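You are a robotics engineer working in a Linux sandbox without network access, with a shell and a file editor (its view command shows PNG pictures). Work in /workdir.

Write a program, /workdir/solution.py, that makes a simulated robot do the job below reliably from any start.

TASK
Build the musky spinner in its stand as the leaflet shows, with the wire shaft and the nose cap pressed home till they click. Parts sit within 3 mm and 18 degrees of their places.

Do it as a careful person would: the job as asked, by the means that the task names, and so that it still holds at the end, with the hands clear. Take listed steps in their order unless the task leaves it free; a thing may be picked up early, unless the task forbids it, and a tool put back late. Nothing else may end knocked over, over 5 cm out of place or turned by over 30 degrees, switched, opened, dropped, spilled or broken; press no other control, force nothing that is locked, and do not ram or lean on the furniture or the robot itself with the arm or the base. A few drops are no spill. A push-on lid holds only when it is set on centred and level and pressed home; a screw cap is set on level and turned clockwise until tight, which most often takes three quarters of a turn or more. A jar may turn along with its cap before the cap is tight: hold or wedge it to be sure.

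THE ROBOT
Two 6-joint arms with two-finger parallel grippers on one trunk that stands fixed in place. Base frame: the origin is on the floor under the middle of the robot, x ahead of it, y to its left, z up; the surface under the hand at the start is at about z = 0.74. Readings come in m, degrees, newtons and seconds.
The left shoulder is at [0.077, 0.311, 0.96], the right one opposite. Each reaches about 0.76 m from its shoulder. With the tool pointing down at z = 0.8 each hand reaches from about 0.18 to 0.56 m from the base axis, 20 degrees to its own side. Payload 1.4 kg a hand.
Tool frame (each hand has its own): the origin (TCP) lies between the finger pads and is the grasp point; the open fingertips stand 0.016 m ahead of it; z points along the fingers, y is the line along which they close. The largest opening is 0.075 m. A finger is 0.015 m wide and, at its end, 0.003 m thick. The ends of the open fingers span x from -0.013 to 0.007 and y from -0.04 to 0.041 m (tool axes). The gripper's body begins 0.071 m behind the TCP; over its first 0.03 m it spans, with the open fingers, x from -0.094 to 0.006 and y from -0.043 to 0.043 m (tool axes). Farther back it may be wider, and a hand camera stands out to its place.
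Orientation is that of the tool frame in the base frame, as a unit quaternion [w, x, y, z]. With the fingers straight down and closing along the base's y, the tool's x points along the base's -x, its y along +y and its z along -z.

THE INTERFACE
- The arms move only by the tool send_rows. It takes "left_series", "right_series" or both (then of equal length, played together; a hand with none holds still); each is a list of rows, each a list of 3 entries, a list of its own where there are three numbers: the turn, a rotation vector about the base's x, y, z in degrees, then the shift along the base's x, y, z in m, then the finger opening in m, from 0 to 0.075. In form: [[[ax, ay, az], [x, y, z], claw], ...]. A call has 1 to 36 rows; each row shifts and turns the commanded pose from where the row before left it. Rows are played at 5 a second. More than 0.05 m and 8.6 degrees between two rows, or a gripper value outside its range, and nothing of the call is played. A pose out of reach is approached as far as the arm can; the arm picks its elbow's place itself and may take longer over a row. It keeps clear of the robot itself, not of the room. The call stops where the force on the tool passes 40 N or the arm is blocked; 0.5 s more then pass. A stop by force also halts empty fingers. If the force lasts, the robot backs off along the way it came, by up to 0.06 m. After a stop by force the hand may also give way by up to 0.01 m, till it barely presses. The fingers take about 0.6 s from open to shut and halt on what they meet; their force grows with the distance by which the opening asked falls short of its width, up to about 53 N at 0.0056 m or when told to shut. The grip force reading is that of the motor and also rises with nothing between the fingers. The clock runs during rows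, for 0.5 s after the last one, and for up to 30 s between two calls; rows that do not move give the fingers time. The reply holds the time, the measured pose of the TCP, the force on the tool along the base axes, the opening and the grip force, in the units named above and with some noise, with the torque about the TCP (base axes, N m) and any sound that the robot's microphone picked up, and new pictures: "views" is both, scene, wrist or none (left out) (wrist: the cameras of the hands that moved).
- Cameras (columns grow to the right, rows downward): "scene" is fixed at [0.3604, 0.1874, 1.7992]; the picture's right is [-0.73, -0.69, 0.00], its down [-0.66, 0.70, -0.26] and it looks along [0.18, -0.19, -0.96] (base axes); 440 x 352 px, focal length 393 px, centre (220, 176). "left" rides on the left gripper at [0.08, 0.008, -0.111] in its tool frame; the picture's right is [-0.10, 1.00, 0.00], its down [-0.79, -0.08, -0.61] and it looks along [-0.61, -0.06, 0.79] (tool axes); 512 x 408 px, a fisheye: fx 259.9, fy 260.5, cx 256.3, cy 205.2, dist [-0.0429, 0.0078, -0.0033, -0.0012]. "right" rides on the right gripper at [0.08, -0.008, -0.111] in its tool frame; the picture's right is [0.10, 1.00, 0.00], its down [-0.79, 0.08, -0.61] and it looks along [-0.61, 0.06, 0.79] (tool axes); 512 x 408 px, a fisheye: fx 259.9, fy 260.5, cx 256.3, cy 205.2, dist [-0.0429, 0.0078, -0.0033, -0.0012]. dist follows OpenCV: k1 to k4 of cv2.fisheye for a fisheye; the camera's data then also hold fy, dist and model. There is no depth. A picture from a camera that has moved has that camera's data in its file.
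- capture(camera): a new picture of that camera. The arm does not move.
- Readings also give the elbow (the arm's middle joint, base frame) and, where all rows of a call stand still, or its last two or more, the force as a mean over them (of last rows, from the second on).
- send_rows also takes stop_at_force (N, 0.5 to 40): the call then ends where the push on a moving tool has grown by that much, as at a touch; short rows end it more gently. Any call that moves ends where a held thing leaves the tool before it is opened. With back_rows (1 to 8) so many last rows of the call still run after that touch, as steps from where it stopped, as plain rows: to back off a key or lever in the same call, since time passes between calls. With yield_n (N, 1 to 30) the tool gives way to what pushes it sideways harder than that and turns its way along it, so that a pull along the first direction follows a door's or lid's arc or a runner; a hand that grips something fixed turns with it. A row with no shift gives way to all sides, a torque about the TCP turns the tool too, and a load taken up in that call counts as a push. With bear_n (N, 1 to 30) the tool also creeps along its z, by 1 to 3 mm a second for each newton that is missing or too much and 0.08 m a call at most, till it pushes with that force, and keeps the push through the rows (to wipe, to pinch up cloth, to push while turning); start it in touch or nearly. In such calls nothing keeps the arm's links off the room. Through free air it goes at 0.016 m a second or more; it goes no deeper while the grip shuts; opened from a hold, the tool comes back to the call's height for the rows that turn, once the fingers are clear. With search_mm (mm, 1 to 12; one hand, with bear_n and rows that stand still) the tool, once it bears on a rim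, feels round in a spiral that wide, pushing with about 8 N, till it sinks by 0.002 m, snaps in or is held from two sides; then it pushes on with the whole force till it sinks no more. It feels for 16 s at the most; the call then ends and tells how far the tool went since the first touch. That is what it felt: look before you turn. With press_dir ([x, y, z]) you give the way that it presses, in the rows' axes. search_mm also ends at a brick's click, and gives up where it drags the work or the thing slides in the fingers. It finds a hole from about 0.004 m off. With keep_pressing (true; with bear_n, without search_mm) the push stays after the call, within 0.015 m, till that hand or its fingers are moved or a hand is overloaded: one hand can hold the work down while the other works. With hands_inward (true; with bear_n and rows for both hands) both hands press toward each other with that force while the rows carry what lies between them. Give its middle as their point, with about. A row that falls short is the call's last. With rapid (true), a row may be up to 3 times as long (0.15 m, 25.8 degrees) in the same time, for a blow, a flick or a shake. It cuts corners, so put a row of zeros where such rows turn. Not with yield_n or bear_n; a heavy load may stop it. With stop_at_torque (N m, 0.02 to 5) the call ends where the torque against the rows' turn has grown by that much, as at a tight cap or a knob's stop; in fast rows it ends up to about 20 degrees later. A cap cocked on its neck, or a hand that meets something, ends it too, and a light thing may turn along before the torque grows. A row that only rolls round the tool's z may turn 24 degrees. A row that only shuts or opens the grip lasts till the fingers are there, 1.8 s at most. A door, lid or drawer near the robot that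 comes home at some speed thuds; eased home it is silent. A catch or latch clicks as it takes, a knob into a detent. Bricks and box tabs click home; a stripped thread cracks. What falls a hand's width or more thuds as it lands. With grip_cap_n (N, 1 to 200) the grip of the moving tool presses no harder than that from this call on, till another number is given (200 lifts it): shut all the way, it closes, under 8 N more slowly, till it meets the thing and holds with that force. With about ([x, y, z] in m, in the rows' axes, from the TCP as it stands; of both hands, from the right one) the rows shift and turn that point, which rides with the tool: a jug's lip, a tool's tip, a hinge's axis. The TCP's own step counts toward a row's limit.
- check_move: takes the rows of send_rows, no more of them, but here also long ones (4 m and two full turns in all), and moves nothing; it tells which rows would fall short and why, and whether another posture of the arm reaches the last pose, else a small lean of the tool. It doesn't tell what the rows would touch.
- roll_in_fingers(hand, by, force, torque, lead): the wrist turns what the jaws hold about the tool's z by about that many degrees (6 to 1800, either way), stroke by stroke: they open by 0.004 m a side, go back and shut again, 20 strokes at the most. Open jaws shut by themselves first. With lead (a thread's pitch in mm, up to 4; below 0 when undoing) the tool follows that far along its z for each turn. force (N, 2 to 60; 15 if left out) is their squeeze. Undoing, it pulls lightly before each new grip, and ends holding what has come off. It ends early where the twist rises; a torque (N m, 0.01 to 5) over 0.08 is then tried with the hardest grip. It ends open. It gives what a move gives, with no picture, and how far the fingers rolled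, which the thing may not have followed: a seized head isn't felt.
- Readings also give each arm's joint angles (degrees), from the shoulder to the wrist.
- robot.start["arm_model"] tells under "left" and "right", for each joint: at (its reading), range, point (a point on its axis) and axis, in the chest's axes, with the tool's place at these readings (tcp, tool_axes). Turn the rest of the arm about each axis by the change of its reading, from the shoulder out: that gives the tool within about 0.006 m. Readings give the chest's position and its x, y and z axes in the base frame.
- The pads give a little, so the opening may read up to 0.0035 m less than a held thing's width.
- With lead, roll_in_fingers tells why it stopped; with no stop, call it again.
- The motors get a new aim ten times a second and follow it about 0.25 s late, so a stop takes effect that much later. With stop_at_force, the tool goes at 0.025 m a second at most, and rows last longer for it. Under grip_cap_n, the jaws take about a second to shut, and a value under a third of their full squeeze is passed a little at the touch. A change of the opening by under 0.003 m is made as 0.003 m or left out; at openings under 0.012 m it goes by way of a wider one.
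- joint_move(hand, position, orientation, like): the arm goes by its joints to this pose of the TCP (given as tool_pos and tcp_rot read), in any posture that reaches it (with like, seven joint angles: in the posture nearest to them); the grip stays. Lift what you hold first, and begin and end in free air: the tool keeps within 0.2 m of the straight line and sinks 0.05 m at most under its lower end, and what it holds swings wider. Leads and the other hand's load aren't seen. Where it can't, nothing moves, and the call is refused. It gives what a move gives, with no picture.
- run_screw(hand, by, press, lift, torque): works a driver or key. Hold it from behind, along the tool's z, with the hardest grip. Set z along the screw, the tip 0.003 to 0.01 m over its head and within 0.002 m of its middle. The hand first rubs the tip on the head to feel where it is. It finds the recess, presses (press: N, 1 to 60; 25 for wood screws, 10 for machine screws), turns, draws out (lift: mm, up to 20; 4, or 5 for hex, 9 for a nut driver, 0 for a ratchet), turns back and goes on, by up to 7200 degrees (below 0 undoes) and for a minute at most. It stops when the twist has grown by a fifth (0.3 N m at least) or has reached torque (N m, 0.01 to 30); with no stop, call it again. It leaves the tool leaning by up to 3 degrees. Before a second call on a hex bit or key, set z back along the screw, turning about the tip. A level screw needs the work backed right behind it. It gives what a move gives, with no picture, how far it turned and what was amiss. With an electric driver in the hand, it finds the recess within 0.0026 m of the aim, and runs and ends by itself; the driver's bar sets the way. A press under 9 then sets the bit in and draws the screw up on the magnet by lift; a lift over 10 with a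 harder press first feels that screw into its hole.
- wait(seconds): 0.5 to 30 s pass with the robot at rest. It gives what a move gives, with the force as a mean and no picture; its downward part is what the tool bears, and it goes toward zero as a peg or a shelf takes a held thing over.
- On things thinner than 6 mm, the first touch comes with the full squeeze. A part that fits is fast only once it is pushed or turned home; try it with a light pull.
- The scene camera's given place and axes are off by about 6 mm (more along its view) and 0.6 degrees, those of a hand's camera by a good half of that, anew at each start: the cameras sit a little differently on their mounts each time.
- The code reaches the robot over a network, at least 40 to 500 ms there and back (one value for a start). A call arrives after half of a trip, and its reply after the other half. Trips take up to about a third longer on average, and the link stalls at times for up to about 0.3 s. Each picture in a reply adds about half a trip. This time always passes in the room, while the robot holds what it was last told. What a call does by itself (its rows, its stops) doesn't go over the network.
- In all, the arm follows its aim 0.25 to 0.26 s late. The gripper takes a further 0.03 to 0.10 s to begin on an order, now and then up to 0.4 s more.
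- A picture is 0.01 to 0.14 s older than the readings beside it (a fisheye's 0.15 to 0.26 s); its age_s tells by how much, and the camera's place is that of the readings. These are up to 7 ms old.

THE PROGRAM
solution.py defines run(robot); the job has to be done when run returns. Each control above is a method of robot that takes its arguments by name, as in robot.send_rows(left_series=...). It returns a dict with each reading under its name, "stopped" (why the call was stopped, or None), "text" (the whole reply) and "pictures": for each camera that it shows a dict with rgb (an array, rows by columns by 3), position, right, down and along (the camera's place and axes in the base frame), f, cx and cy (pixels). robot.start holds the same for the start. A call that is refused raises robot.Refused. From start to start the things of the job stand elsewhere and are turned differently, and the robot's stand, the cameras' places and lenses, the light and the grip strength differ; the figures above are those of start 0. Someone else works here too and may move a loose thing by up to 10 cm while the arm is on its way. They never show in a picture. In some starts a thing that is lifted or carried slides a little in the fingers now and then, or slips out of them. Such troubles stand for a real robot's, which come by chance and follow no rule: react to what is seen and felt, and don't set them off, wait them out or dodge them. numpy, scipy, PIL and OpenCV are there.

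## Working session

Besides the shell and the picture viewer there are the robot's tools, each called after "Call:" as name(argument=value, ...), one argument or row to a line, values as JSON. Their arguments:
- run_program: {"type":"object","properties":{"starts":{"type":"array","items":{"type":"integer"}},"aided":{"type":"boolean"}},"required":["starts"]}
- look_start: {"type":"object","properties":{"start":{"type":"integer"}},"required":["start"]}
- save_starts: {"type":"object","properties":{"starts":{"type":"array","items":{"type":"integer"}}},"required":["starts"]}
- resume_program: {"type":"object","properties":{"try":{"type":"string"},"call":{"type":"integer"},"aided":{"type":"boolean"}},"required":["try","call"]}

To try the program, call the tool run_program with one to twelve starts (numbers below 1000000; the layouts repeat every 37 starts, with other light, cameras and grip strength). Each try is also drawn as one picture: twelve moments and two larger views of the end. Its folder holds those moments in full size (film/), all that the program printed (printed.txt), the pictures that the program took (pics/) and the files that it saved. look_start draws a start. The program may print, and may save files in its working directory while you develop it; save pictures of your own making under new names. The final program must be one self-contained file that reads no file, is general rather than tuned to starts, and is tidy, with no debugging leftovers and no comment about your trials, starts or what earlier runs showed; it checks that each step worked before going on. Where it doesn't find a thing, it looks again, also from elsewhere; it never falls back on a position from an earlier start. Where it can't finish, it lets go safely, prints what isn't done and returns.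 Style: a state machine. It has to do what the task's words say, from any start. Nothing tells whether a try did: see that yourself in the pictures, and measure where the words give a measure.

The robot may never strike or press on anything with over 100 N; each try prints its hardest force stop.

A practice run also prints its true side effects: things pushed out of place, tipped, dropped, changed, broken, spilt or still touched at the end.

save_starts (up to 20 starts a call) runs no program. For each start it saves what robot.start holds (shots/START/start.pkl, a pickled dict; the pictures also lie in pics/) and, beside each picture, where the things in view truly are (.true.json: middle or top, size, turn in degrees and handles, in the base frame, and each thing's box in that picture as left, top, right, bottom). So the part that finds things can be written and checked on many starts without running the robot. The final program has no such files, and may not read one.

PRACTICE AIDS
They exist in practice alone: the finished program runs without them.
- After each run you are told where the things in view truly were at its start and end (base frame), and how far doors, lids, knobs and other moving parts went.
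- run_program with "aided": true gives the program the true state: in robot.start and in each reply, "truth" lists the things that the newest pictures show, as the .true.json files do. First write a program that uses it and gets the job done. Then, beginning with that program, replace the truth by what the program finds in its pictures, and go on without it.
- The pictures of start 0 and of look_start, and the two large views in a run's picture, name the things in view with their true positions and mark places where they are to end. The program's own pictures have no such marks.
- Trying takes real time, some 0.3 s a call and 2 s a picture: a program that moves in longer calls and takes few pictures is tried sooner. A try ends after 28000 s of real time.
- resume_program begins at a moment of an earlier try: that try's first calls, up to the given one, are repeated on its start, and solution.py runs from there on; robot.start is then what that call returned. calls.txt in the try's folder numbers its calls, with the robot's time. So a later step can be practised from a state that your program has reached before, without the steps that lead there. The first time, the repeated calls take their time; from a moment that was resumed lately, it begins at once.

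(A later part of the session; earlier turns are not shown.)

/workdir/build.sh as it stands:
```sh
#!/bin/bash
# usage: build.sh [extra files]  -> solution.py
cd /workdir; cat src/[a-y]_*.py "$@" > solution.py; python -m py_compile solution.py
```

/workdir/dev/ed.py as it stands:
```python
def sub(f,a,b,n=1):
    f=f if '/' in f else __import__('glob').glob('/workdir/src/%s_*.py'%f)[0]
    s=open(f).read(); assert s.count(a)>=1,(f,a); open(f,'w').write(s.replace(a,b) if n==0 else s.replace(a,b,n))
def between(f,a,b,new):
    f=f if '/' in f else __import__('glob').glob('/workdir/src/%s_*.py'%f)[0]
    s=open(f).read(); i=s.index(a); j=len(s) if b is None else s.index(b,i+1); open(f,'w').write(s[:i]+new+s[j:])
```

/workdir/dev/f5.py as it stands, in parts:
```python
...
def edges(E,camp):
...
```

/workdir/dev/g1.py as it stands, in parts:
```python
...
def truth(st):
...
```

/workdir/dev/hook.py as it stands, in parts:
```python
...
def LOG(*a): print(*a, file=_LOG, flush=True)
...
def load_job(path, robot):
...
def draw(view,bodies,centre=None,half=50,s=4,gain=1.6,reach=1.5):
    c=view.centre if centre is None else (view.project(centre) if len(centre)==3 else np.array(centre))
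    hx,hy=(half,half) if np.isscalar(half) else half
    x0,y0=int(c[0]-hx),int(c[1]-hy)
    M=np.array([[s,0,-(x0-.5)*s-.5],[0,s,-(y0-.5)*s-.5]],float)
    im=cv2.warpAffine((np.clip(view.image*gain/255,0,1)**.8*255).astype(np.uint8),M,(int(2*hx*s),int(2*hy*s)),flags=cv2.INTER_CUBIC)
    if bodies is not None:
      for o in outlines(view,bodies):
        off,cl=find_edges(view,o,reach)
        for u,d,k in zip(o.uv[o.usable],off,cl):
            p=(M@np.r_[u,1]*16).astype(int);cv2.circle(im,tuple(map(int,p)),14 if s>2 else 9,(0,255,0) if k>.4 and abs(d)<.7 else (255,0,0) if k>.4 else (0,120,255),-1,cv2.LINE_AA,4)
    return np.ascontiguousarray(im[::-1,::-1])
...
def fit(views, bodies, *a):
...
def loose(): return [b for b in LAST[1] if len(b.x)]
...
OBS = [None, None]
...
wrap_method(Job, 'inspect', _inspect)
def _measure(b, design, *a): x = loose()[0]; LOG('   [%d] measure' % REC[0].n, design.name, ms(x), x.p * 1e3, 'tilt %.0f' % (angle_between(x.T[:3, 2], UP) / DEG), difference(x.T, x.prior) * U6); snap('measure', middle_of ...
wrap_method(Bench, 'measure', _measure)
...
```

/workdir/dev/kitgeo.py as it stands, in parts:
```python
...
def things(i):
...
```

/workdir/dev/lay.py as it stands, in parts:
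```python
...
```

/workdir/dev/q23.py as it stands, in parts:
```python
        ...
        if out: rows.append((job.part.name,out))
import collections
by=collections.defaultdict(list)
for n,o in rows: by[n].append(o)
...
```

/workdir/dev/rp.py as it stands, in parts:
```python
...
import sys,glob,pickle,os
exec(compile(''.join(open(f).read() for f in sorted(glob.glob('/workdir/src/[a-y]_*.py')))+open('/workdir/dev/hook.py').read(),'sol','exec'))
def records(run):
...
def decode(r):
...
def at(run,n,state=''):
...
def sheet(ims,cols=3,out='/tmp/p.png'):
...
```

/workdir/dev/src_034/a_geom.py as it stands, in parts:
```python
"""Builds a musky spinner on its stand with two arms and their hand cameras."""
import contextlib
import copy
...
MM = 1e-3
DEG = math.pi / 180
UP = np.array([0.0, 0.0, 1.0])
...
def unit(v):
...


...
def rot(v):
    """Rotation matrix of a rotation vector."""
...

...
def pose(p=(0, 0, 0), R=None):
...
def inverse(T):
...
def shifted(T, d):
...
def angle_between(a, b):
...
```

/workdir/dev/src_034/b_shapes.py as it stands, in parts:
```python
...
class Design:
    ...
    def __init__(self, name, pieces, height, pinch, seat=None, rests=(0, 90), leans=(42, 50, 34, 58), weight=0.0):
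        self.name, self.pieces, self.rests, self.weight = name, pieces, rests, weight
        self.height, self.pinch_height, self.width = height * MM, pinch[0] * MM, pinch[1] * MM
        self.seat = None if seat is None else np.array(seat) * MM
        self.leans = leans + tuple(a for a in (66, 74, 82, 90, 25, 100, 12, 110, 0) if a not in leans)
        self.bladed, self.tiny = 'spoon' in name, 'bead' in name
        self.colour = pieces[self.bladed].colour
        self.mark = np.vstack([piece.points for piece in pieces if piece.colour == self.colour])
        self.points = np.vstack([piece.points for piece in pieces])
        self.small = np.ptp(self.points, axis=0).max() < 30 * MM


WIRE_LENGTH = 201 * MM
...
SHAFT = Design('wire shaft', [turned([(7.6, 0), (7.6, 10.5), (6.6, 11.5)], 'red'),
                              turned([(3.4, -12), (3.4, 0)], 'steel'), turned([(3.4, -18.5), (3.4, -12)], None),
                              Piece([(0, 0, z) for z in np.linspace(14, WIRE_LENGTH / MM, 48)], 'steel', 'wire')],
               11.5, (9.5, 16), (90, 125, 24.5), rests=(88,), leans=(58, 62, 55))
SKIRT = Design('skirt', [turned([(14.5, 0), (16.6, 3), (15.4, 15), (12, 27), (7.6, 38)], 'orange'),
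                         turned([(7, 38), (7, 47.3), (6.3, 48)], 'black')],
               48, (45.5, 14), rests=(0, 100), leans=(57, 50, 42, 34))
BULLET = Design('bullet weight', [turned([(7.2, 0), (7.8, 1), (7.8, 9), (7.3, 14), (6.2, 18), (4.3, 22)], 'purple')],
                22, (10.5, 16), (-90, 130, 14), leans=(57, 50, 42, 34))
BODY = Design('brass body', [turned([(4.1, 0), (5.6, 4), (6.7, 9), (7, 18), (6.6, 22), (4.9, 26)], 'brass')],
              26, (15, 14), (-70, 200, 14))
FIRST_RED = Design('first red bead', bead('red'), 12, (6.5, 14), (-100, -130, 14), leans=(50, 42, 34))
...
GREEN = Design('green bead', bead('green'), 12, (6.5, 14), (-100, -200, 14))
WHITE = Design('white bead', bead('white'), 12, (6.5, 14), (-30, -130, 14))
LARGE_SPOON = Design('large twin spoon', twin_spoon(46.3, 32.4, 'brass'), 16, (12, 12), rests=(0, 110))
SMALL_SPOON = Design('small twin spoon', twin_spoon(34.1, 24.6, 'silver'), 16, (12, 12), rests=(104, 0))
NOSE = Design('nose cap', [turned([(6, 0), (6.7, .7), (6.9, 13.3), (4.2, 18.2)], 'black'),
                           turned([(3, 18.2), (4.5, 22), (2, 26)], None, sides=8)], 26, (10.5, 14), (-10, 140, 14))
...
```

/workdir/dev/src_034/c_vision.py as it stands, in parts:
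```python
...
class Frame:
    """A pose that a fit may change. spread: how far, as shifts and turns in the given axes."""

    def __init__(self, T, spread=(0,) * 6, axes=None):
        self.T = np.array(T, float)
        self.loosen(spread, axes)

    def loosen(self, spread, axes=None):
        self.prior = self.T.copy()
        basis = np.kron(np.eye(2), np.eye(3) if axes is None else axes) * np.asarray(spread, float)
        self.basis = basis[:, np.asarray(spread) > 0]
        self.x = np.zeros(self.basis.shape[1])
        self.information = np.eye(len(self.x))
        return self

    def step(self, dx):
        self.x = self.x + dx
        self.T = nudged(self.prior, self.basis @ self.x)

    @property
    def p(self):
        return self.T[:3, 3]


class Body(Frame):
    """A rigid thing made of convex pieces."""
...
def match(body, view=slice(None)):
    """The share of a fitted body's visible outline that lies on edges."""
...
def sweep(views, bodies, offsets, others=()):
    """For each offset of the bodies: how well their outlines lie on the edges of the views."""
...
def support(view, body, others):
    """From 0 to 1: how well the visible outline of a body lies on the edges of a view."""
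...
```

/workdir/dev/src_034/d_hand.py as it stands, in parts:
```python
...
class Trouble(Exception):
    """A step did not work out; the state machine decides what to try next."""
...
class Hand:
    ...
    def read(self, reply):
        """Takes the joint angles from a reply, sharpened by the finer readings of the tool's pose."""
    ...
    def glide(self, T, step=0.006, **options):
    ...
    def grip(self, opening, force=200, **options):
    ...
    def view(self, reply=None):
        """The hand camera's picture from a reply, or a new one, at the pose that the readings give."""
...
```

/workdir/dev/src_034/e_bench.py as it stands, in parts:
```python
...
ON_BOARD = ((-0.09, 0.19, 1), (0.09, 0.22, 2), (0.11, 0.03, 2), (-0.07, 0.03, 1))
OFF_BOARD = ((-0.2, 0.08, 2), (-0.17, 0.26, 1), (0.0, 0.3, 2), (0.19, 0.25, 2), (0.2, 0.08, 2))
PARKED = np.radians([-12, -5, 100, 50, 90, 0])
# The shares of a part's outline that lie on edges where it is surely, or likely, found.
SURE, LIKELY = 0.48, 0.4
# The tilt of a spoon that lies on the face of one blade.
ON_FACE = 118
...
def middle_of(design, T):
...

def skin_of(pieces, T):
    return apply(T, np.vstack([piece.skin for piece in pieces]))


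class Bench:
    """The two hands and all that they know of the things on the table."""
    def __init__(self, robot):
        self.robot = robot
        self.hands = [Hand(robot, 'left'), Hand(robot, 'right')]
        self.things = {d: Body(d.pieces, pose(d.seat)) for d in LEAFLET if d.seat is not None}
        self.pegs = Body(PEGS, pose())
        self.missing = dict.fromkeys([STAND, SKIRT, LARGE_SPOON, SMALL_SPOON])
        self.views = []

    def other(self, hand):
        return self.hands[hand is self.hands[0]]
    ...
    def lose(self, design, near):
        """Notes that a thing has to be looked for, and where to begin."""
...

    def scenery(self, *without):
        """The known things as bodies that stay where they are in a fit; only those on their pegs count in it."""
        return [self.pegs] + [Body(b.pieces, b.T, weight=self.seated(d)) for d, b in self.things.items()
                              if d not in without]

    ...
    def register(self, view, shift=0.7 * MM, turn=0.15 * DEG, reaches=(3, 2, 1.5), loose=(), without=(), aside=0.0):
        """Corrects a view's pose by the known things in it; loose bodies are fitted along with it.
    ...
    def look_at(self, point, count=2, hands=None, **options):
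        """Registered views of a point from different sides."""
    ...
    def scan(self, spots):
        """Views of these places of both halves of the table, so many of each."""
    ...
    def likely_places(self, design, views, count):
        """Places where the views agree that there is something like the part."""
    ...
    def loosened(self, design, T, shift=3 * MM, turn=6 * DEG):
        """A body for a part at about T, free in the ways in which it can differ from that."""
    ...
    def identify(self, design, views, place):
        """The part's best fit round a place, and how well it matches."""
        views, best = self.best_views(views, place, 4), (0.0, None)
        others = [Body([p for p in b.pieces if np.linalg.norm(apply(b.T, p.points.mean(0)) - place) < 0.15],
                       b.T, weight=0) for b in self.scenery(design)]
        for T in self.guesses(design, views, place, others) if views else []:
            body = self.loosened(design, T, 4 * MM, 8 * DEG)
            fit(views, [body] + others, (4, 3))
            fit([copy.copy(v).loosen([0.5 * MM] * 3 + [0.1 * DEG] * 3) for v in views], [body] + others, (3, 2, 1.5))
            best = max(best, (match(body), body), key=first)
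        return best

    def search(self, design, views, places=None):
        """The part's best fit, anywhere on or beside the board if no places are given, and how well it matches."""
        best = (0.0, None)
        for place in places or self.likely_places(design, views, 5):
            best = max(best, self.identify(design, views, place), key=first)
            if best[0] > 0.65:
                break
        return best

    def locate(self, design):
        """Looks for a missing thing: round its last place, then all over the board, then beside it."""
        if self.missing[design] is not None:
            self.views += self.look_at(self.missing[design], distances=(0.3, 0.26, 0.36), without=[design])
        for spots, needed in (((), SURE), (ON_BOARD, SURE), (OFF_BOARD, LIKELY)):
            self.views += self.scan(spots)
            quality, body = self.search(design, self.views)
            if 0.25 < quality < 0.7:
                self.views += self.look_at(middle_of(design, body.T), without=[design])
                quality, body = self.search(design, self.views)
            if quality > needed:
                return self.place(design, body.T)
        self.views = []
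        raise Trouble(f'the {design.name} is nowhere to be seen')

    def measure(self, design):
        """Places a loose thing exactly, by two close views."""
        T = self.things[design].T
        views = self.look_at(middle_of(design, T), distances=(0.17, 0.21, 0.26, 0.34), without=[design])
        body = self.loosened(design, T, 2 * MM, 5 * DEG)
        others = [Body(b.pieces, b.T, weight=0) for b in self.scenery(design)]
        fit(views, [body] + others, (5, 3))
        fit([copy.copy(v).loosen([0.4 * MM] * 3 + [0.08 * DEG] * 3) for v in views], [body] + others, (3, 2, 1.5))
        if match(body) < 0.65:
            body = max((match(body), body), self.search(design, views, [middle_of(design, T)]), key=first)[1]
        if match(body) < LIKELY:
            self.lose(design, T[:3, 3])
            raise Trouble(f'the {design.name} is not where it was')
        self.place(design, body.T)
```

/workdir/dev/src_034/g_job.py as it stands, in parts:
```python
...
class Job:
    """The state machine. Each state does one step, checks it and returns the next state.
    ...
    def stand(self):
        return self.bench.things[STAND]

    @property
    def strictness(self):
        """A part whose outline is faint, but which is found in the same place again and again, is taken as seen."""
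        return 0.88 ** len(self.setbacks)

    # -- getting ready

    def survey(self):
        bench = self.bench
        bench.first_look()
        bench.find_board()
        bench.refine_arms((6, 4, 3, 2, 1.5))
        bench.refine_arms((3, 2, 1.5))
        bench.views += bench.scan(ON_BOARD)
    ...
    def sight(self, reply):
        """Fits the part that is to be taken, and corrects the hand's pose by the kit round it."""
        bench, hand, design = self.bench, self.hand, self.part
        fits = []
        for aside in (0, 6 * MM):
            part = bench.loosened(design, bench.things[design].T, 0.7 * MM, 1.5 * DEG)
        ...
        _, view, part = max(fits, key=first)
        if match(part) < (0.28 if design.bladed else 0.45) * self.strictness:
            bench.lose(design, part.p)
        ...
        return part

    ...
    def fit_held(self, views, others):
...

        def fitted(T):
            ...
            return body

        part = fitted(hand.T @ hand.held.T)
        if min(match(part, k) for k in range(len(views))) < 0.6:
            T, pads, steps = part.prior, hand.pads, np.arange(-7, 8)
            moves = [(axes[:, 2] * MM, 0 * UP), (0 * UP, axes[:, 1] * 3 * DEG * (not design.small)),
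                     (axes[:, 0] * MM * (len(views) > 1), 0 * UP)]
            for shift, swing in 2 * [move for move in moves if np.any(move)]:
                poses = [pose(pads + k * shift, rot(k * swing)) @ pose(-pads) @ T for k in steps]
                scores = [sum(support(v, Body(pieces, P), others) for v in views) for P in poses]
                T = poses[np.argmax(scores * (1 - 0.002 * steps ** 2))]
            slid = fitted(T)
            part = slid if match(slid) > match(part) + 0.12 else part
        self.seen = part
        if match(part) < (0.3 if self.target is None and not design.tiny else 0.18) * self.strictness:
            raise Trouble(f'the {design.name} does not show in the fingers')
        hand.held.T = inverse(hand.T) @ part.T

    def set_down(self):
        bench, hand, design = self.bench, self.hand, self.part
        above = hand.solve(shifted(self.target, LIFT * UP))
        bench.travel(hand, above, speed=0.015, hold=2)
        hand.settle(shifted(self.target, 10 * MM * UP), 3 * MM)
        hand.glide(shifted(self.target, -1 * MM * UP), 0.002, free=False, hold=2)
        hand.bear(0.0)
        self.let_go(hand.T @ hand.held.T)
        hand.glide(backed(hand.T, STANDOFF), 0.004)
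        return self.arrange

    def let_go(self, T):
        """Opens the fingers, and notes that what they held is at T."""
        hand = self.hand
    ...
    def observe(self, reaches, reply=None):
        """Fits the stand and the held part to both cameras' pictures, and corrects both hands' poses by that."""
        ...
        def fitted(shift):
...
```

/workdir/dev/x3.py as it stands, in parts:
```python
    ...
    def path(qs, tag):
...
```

View /tmp/p.png

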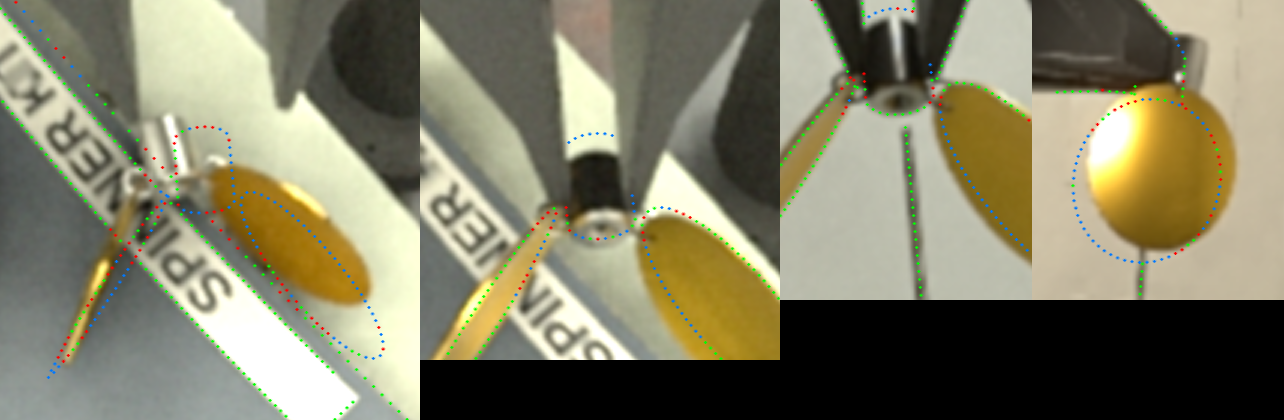

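```bash
cd /workdir/dev && cat > q25.py <<'E'
import glob,re,collections,numpy as np
W=collections.defaultdict(list);M=collections.defaultdict(list);H=collections.defaultdict(list);S=collections.defaultdict(list)
for f in sorted(glob.glob('/workdir/runs/03[2-9]_*/log.txt')):
    run=f.split('/')[-2].replace('start','');part=None;lines=open(f).read().split('\n')
    for i,l in enumerate(lines):
        m=re.match(r'\[\d+\] t=\d+ cpu=\d+ (\w+) (.*?)( left| right| *$)',l)
        if m: st,part=m[1],m[2]
        m=re.search(r'\[(\d+)\] obs .* part ([\d.]+)\((\d+)\)/([\d.]+)\((\d+)\)',l)
        if m: W[part].append((float(m[4]),float(m[2]),int(m[5]),run,m[1]))
        m=re.search(r'\[(\d+)\] measure (.*?) ([\d.]+)\((\d+)\)/([\d.]+)\((\d+)\)',l)
        if m and 'TROUBLE' not in lines[i+1]: a,n,b,k=map(float,m.groups()[2:]);M[m[2]].append((round((a*n+b*k)/(n+k),2),run,m[1]))
        m=re.search(r'\[(\d+)\] held ([\d.]+)',l)
        if m: H[part].append((float(m[2]),run,m[1]))
for name,D in (('watcher',W),('measure',M),('held',H)):
    print(name)
    for p,v in D.items():
        v.sort();x=np.array([a[0] for a in v]);seen=[];low=[]
        for a in v:
            if a[-2] not in seen and len(low)<4: seen.append(a[-2]);low.append('%.2f@%s:%s'%(a[0],a[-2],a[-1]))
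        print('  %-17s n=%3d p5 %.2f med %.2f'%(p,len(v),np.percentile(x,5),np.median(x)),*low)
E
python q25.py
```

```text
watcher
  wire shaft        n=208 p5 0.49 med 0.69 0.39@034_40:97 0.39@033_73:90 0.43@032_22:77 0.43@033_27:112
  skirt             n=199 p5 0.66 med 0.83 0.57@034_30:131 0.59@033_18:134 0.59@032_48:96 0.61@032_20:124
  bullet weight     n=171 p5 0.11 med 0.47 0.05@032_25:162 0.06@033_73:179 0.06@032_28:236 0.06@033_27:208
  brass body        n=141 p5 0.47 med 0.72 0.11@034_105:279 0.21@033_73:256 0.39@033_76:246 0.42@032_21:267
  large twin spoon  n=177 p5 0.27 med 0.72 0.16@034_37:320 0.22@033_73:364 0.24@034_40:357 0.26@033_27:484
  small twin spoon  n=156 p5 0.42 med 0.61 0.36@034_41:559 0.37@034_38:529 0.38@032_48:446 0.39@033_73:507
  nose cap          n=121 p5 0.46 med 0.92 0.38@034_41:593 0.42@034_105:591 0.47@032_25:527 0.47@034_40:531
measure
  large twin spoon  n=105 p5 0.46 med 0.80 0.42@032_25:288 0.42@032_28:421 0.45@034_37:302 0.46@034_30:313
  stand             n= 73 p5 0.73 med 0.81 0.63@032_54:54 0.72@033_68:53 0.73@032_20:74 0.73@032_22:44
  skirt             n= 37 p5 0.68 med 0.78 0.66@032_39:103 0.66@033_23:115 0.68@032_54:110 0.68@033_71:95
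  small twin spoon  n= 81 p5 0.47 med 0.68 0.38@032_39:432 0.47@033_68:530 0.47@033_71:518 0.51@034_105:529
  first red bead    n=  1 p5 0.72 med 0.72 0.72@033_68:231
held
  large twin spoon  n= 86 p5 0.45 med 0.70 0.32@033_23:323 0.39@034_105:351 0.42@034_42:352 0.43@034_56:359
  stand             n= 32 p5 0.53 med 0.67 0.48@034_105:95 0.53@032_20:64 0.53@033_73:62 0.55@032_25:50
  wire shaft        n= 35 p5 0.74 med 0.81 0.73@034_105:118 0.73@034_49:81 0.75@032_35:85 0.76@032_54:85
  skirt             n= 35 p5 0.69 med 0.80 0.63@034_56:159 0.69@033_68:142 0.69@034_37:135 0.71@033_65:130
  bullet weight     n= 35 p5 0.83 med 0.94 0.62@032_34:214 0.82@033_33:162 0.83@033_27:198 0.83@033_73:173
  first red bead    n= 35 p5 0.59 med 0.94 0.35@033_68:219 0.56@033_53:212 0.60@032_22:199 0.60@033_19:248
  brass body        n= 34 p5 0.65 med 0.77 0.48@033_24:272 0.64@033_71:228 0.65@033_65:255 0.67@032_54:227
  green bead        n= 34 p5 0.62 med 0.83 0.61@032_39:250 0.61@033_53:290 0.62@033_24:306 0.62@033_68:355
  white bead        n= 31 p5 0.67 med 0.92 0.54@034_105:412 0.63@032_54:351 0.71@032_20:456 0.71@033_23:395
  second red bead   n= 31 p5 0.60 med 0.85 0.59@032_20:495 0.60@033_24:454 0.60@034_30:417 0.61@033_73:429
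  small twin spoon  n= 65 p5 0.49 med 0.67 0.28@034_26:465 0.40@034_38:499 0.45@032_35:435 0.49@033_65:499
  nose cap          n= 28 p5 0.74 med 0.89 0.64@034_49:546 0.74@034_26:518 0.75@034_41:581 0.76@033_73:537
```

```bash
cd /workdir/dev && cat > q26.py <<'E'
from rp import *
import rp,time
out=[]
for a in sys.argv[1:]:
    run,n=a.split(':');n=int(n)
    fs=[f for f in sorted(glob.glob(f'/workdir/runs/{run}/states/*')) if int(os.path.basename(f)[:3])<n]
    k=int(os.path.basename(fs[-1])[:3]);fs=[f for f in fs if os.path.basename(f)[:3]=='%03d'%k]
    f=[f for f in fs if 'choose' in f or 'arrange' in f][-1]
    job,name=load_job(f,None);b=job.bench;L={r['n']:(x,kw,r) for x,kw,r in records(run)};views=[]
    d=LARGE_SPOON if 'large' in re.search(r'\[%d\] measure (\w+)'%n,open(f'/workdir/runs/{run}/log.txt').read())[1] else SMALL_SPOON
    for i in range(k+1,n+1):
        x,kw,r=L[i]
        if x=='send_rows':
            h=b.hands['right_series' in kw];h.drift=pose();h.read(r)
            if r['pictures']: views.append(b.register(h.view(decode(r)),without=[d]))
    pickle.dump(None,open('/tmp/x','wb'))
    T=b.things[d].T;place=middle_of(d,T);t=time.time()
    q,x=b.identify(d,views,place)
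    print(a,len(views),'place',place*1e3,'q %.2f'%q,middle_of(d,x.T)*1e3,'tilt %.0f'%(angle_between(x.T[:3,2],UP)/DEG),'%.0fs'%(time.time()-t))
    q2,x2=b.identify(d,views,middle_of(d,x.T));print('   again q %.2f'%q2,middle_of(d,x2.T)*1e3,'tilt %.0f'%(angle_between(x2.T[:3,2],UP)/DEG))
    out+= [draw(v,[x],middle_of(d,x.T),60,2.5) for v in views[:2]]
sheet(out,4)
E
sed -i 's/for u,d,k in zip(o.uv\[o.usable\],off,cl):/for u,d,k in zip(o.uv[o.usable],off,cl):/' hook.py; python q26.py 034_start37:302 034_start30:313 032_start25:288 033_start71:518
```

```text
034_start37:302 2 place [-133.89   75.15   20.13] q 0.34 [-165.21   49.     30.48] tilt 74 2s
   again q 0.75 [-161.3    31.56   11.04] tilt 104
034_start30:313 2 place [  48.3  -219.61   18.56] q 0.85 [  63.65 -182.47   15.59] tilt 110 2s
   again q 0.83 [  63.88 -182.09   15.45] tilt 110
032_start25:288 2 place [ 166.51 -204.64    8.42] q 0.70 [ 165.58 -206.69   10.74] tilt 101 2s
   again q 0.72 [ 165.54 -206.67   10.78] tilt 101
033_start71:518 2 place [161.59  -1.99   6.83] q 0.44 [162.45 -15.63  25.83] tilt 72 1s
   again q 0.46 [159.37 -16.64  27.9 ] tilt 74
```

View /tmp/p.png

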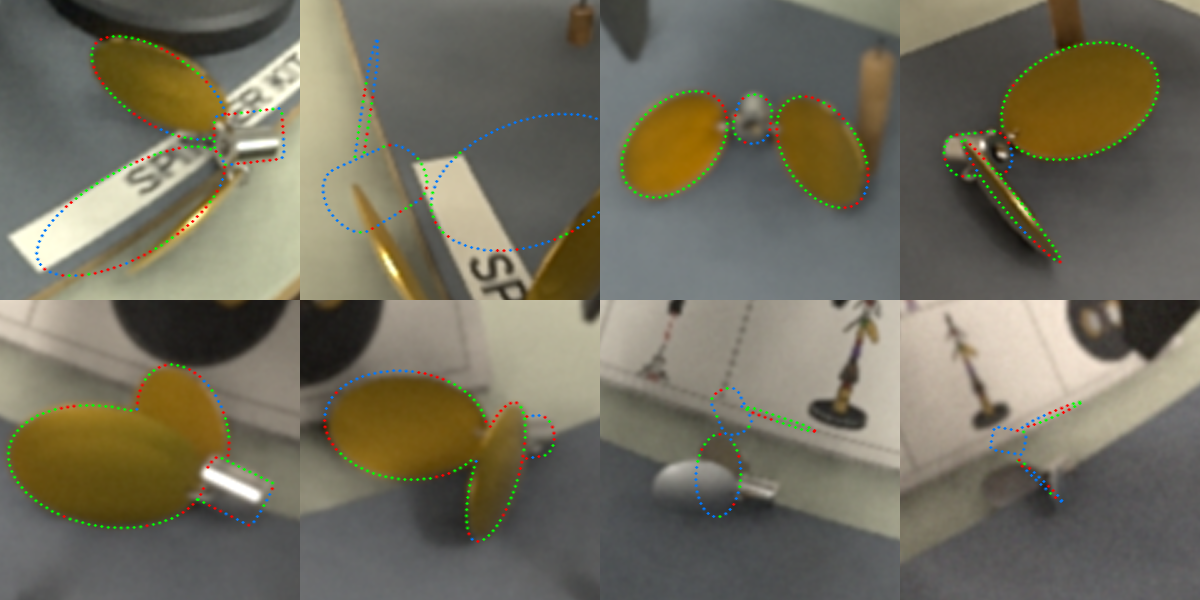

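```bash
cd /workdir/dev && python - <<'E'
from lay import *
r=[]
for st in range(37):
    for D,(p,yaw,tilt) in truth(st).items(): r.append((round(p[0]*1e3),round(p[1]*1e3),st,D.name))
r.sort();print(r[:4],r[-6:]);r.sort(key=lambda a:a[1]);print(r[:3],r[-3:])
E
cat > q27.py <<'E'
from rp import *
import rp
out=[]
for a in sys.argv[1:]:
    run,n=a.split(':');n=int(n)
    k=max(int(os.path.basename(f)[:3]) for f in glob.glob(f'/workdir/runs/{run}/states/*_align.pkl') if int(os.path.basename(f)[:3])<n)
    job,state,R=at(run,k,'align');t=time.time()
    try: job.observe((7,5,3,2,1.5))
    except Trouble as e: print(e)
    print('%.1fs'%(time.time()-t))
    v=OBS[0];out+=[draw(w,[OBS[1][0],job.seen],job.hand.pads-UP*.015,45,2.5) for w in v[:2]]
sheet(out,6)
E
python q27.py 034_start37:320 033_start73:364 034_start40:357 033_start27:484 034_start105:279 033_start73:256 | cut -c1-150
```

```text
[(-164, 41, 22, 'large twin spoon'), (-157, 133, 31, 'skirt'), (-157, 205, 20, 'skirt'), (-150, -168, 16, 'large twin spoon')] [(166, 205, 3, 'skirt'), (166, 231, 29, 'skirt'), (168, -255, 21, 'large twin spoon'), (183, 14, 16, 'small twin spoon'), (184, 146, 17, 'small twin spoon'), (194, 28, 11, 'small twin spoon')]
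[(-2, -286, 36, 'large twin spoon'), (49, -276, 28, 'large twin spoon'), (111, -275, 12, 'large twin spoon')] [(93, 267, 6, 'skirt'), (100, 277, 2, 'skirt'), (-69, 278, 0, 'skirt')]
   [320] obs foot [ -2.17   1.72 315.23] tilt 0.3 part 0.49(173)/0.16(70) [ 0.08  0.02 -0.29] col 0.97(30)/0.93(166) [0.65 0.37 0.16] w 209 95deg
2.6s
   [364] obs foot [  0.7   -4.6  315.51] tilt 0.8 part 0.82(181)/0.22(79) [ 0.42 -0.06  0.41] col 0.96(27)/0.92(167) [ 0.35  0.34 -0.07] w 205 94deg
2.4s
   [357] obs foot [ -2.12   0.03 317.65] tilt 0.8 part 0.89(173)/0.24(80) [0.49 0.07 0.11] col 1.00(25)/0.94(169) [ 2.74 -0.49 -0.65] w 209 95deg
1.7s
   [480] obs foot [ -0.18   0.44 274.6 ] tilt 0.1 part 0.88(175)/0.42(82) [-0.26  0.05 -0.17] col 0.98(65)/0.94(156) [-0.36 -0.24 -0.09] w 196 101deg
2.5s
   [279] obs foot [ -3.88   2.48 276.37] tilt 1.1 part 0.90(30)/0.11(18) [ 0.04 -0.04  0.03] col 0.92(63)/0.66(174) [0.31 0.18 0.45] w 219 109deg
1.4s
   [256] obs foot [ -1.    -1.5  279.52] tilt 0.2 part 0.82(33)/0.21(19) [ 0.03 -0.   -0.  ] col 0.96(57)/0.88(167) [-1.24  1.86 -0.11] w 215 111deg
1.0s
```

View /tmp/p.png

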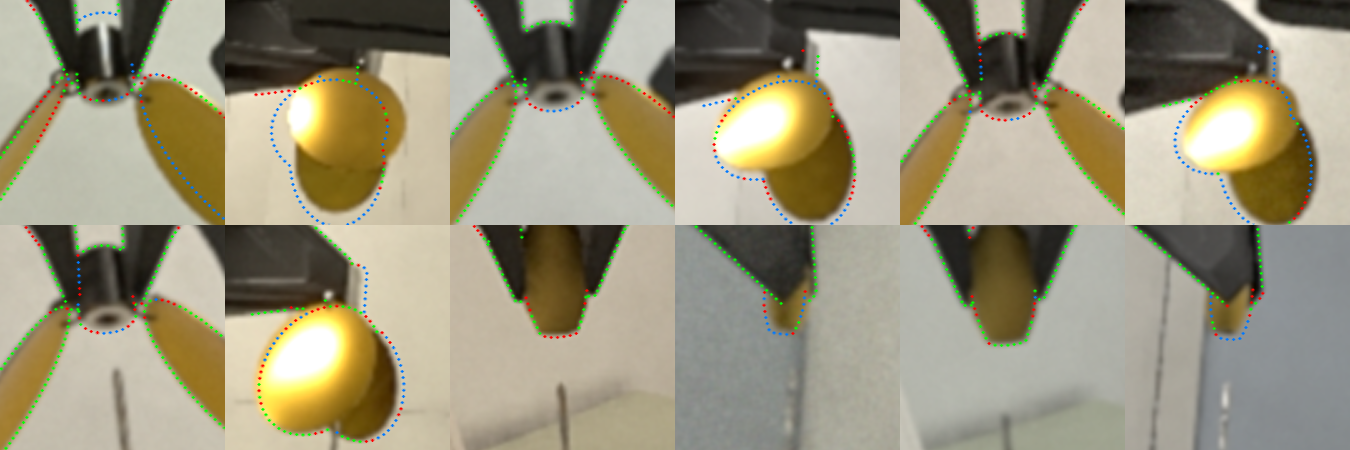

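```bash
cd /workdir/dev && cat > _e.py <<'E'
from ed import *
between('g','''    @property
    def strictness(self):''','    # -- getting ready','')
sub('g',"if match(part) < (0.28 if design.bladed else 0.45) * self.strictness:","if not bench.recognises(design, part, 0.44):")
between('g',"        part = fitted(hand.T @ hand.held.T)\n","    def set_down(self):",'''        part = fitted(hand.T @ hand.held.T)
        if min(match(part, k) for k in range(len(views))) < 0.6:
            slid = fitted(self.slid_pose(views, others, part.prior, axes))
            part = slid if match(slid) > match(part) + 0.12 else part
        self.seen = part
        if not self.bench.recognises(design, part, 0.35 if self.target is None and not design.tiny else 0.18):
            raise Trouble(f'the {design.name} does not show in the fingers')
        hand.held.T = inverse(hand.T) @ part.T

    def slid_pose(self, views, others, T, axes):
        """Of the poses to which the held part can have slid from T, the one that the views support best."""
        pieces, pads, steps = self.hand.held.pieces, self.hand.pads, np.arange(-7, 8)
        deep, swing, along = (axes * [MM * (len(views) > 1), 3 * DEG * (not self.part.small), MM]).T

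        def moved(shift, turn):
            return pose(pads + shift, rot(turn)) @ pose(-pads) @ T

        if self.part.bladed:
            shifts = np.array([a * deep + b * along for a in steps for b in steps])
            scores = np.array([sweep(views, [Body(pieces, moved(0, k * swing))], shifts, others) for k in steps])
            k, best = np.unravel_index(scores.argmax(), scores.shape)
            return moved(shifts[best], steps[k] * swing)
        for shift, turn in 2 * [move for move in ((along, 0 * UP), (0 * UP, swing), (deep, 0 * UP)) if np.any(move)]:
            poses = [moved(k * shift, k * turn) for k in steps]
            scores = [sum(support(v, Body(pieces, P), others) for v in views) for P in poses]
            T = poses[np.argmax(scores * (1 - 0.002 * steps ** 2))]
        return T

''')
sub('b',"""        self.small = np.ptp(self.points, axis=0).max() < 30 * MM
""","""        self.small = np.ptp(self.points, axis=0).max() < 30 * MM
        self.contrast = 0.68 if self.colour == 'silver' else 1.0
""")
sub('e',"""# The shares of a part's outline that lie on edges where it is surely, or likely, found.
SURE, LIKELY = 0.48, 0.4
""","")
sub('e',"""        self.views = []

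    def other(self, hand):""","""        self.views, self.doubts = [], collections.Counter()

    def other(self, hand):""")
sub('e','''    def scenery(self, *without):''','''    def recognises(self, design, body, share):
        """Whether about that share of a fitted outline lies on edges. Less is asked after each time that it did not."""
        enough = match(body) > share * design.contrast * 0.88 ** self.doubts[design]
        self.doubts[design] += not enough
        return enough

    def scenery(self, *without):''')
sub('e','''def skin_of(pieces, T):''','''def merit(design, body):
    """How far a fit is to be believed: its match, less a little for an unsteady pose or a place by the leaflet."""
    R = body.T[:3, :3]
    steady = min(abs(angle_between(R[:, 2], UP) / DEG - tilt) for tilt in design.rests + (ON_FACE,)) < 12
    return match(body) - 0.08 * (not steady) - 0.2 * (middle_of(design, body.T)[0] > 0.21)


def skin_of(pieces, T):''')
sub('e','''        """The part's best fit round a place, and how well it matches."""''','''        """The part's best fit round a place, with its merit."""''')
sub('e',"best = max(best, (match(body), body), key=first)","best = max(best, (merit(design, body), body), key=first)")
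between('e',"    def search(self, design, views, places=None):",None,'''    def search(self, design, views, places=None):
        """The part's best fit round one of the places, or anywhere on or beside the board, with its merit."""
        best = (0.0, None)
        for place in places or self.likely_places(design, views, 5):
            best = max(best, self.identify(design, views, place), key=first)
            if best[0] > 0.65:
                return best
        if best[1]:
            best = max(best, self.identify(design, views, middle_of(design, best[1].T)), key=first)
        return best

    def locate(self, design):
        """Looks for a missing thing: round its last place, then all over the board, then beside it."""
        if self.missing[design] is not None:
            self.views += self.look_at(self.missing[design], distances=(0.3, 0.26, 0.36), without=[design])
        for spots, needed in (((), 0.48), (ON_BOARD, 0.48), (OFF_BOARD, 0.38)):
            self.views += self.scan(spots)
            quality, body = self.search(design, self.views)
            if 0.25 < quality < 0.7:
                self.views += self.look_at(middle_of(design, body.T), without=[design])
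                quality, body = self.search(design, self.views)
            if quality > needed:
                return self.place(design, body.T)
        self.views = []
        raise Trouble(f'the {design.name} is nowhere to be seen')

    def measure(self, design):
        """Places a loose thing exactly, by two close views."""
        T = self.things[design].T
        views = self.look_at(middle_of(design, T), distances=(0.17, 0.21, 0.26, 0.34), without=[design])
        body = self.loosened(design, T, 2 * MM, 5 * DEG)
        others = [Body(b.pieces, b.T, weight=0) for b in self.scenery(design)]
        fit(views, [body] + others, (5, 3))
        fit([copy.copy(v).loosen([0.4 * MM] * 3 + [0.08 * DEG] * 3) for v in views], [body] + others, (3, 2, 1.5))
        if match(body) < 0.65:
            body = max((match(body), body), self.search(design, views, [middle_of(design, T)]), key=first)[1]
        if not self.recognises(design, body, 0.54):
            self.lose(design, T[:3, 3])
            raise Trouble(f'the {design.name} is not where it was')
        self.place(design, body.T)
''')
sub('a',"import contextlib","import collections\nimport contextlib")
E
python _e.py; cat >> hook.py <<'E'
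def _oldb(b, d):
    d.setdefault('doubts', collections.Counter()); b.__dict__.update(d)
Bench.__setstate__ = _oldb
E
python - <<'E'
import re
s=open('/workdir/dev/hook.py').read()
s=s.replace("""def _measure(b, design, *a): x = loose()[0]; LOG(""","""RECOG = [None]
_recog = Bench.recognises
def recognises(b, d, body, share): RECOG[0] = body; return _recog(b, d, body, share)
Bench.recognises = recognises
def _measure(b, design, *a): x = RECOG[0]; LAST[1] = [x]; LOG(""")
open('/workdir/dev/hook.py','w').write(s)
E
python q27.py 034_start37:320 033_start73:364 034_start40:357 033_start27:484 034_start41:559 034_start38:529 | cut -c1-150
```

```text
   SLID [-2.72 -0.14  6.34 -1.57  7.06  0.57]
   [320] obs foot [  4.25   0.51 317.5 ] tilt 6.9 part 0.71(165)/0.43(67) [ 0.5  -0.22  0.43] col 0.97(30)/0.93(166) [0.65 0.37 0.16] w 208 94deg
0.8s
   [364] obs foot [  0.7   -4.6  315.51] tilt 0.8 part 0.82(181)/0.22(79) [ 0.42 -0.06  0.41] col 0.96(27)/0.92(167) [ 0.35  0.34 -0.07] w 205 94deg
0.5s
   SLID [-1.14 -0.01  2.27  0.71 -0.91 -0.01]
   [357] obs foot [ -0.32  -0.08 318.67] tilt 0.8 part 0.88(170)/0.89(79) [ 0.88 -0.02  0.42] col 1.00(25)/0.94(169) [ 2.74 -0.49 -0.65] w 209 94deg
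0.5s
   [480] obs foot [ -0.18   0.44 274.6 ] tilt 0.1 part 0.88(175)/0.42(82) [-0.26  0.05 -0.17] col 0.98(65)/0.94(156) [-0.36 -0.24 -0.09] w 196 101deg
0.5s
   [555] obs foot [ -2.11   3.7  302.43] tilt 2.3 part 0.88(127)/0.81(63) [1.   0.1  0.67] col 0.96(68)/0.90(208) [ 0.54  0.32 -0.59] w 203 97deg
0.3s
   [527] obs foot [ -0.26   0.84 305.48] tilt 1.8 part 0.87(126)/0.87(62) [1.01 0.2  0.53] col 0.91(68)/0.89(209) [ 0.44 -0.33 -0.77] w 201 95deg
0.2s
```

```bash
cd /workdir && cat > dev/drop.py <<'E'
# dev only: lets chosen parts go in mid-air, to practise the recovery
_ST = int(re.search(r'start(\d+)', os.getcwd())[1])
DROPS = {0: [SHAFT], 1: [SKIRT, BULLET], 2: [FIRST_RED], 3: [BODY, GREEN], 4: [BULLET, FIRST_RED], 5: [SHAFT, SKIRT], 6: [FIRST_RED, BODY], 7: [WHITE, NOSE]}[_ST % 8]
_LASTD = DROPS[-1]; _offer = Job.offer
def offer(job):
    if job.part in DROPS:
        DROPS.remove(job.part); h = job.hand; r = np.random.default_rng(_ST + len(DROPS))
        toward = unit((job.stand.p - h.pads) * [1, 1, 0])
        h.glide(shifted(h.T, UP * r.uniform(.01, .05) + toward * .035), .01, hold=2)
        LOG('   DROP', job.part.name, h.pads * 1e3)
        h.grip(job.grasp.opening); h.grip(0)
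        raise Trouble('dropped for practice')
    return _offer(job)
Job.offer = offer
STOP = lambda job, state: any(d is _LASTD for d, _ in job.built)
E
./build.sh dev/hook.py dev/drop.py
```

```text
(no output)
```

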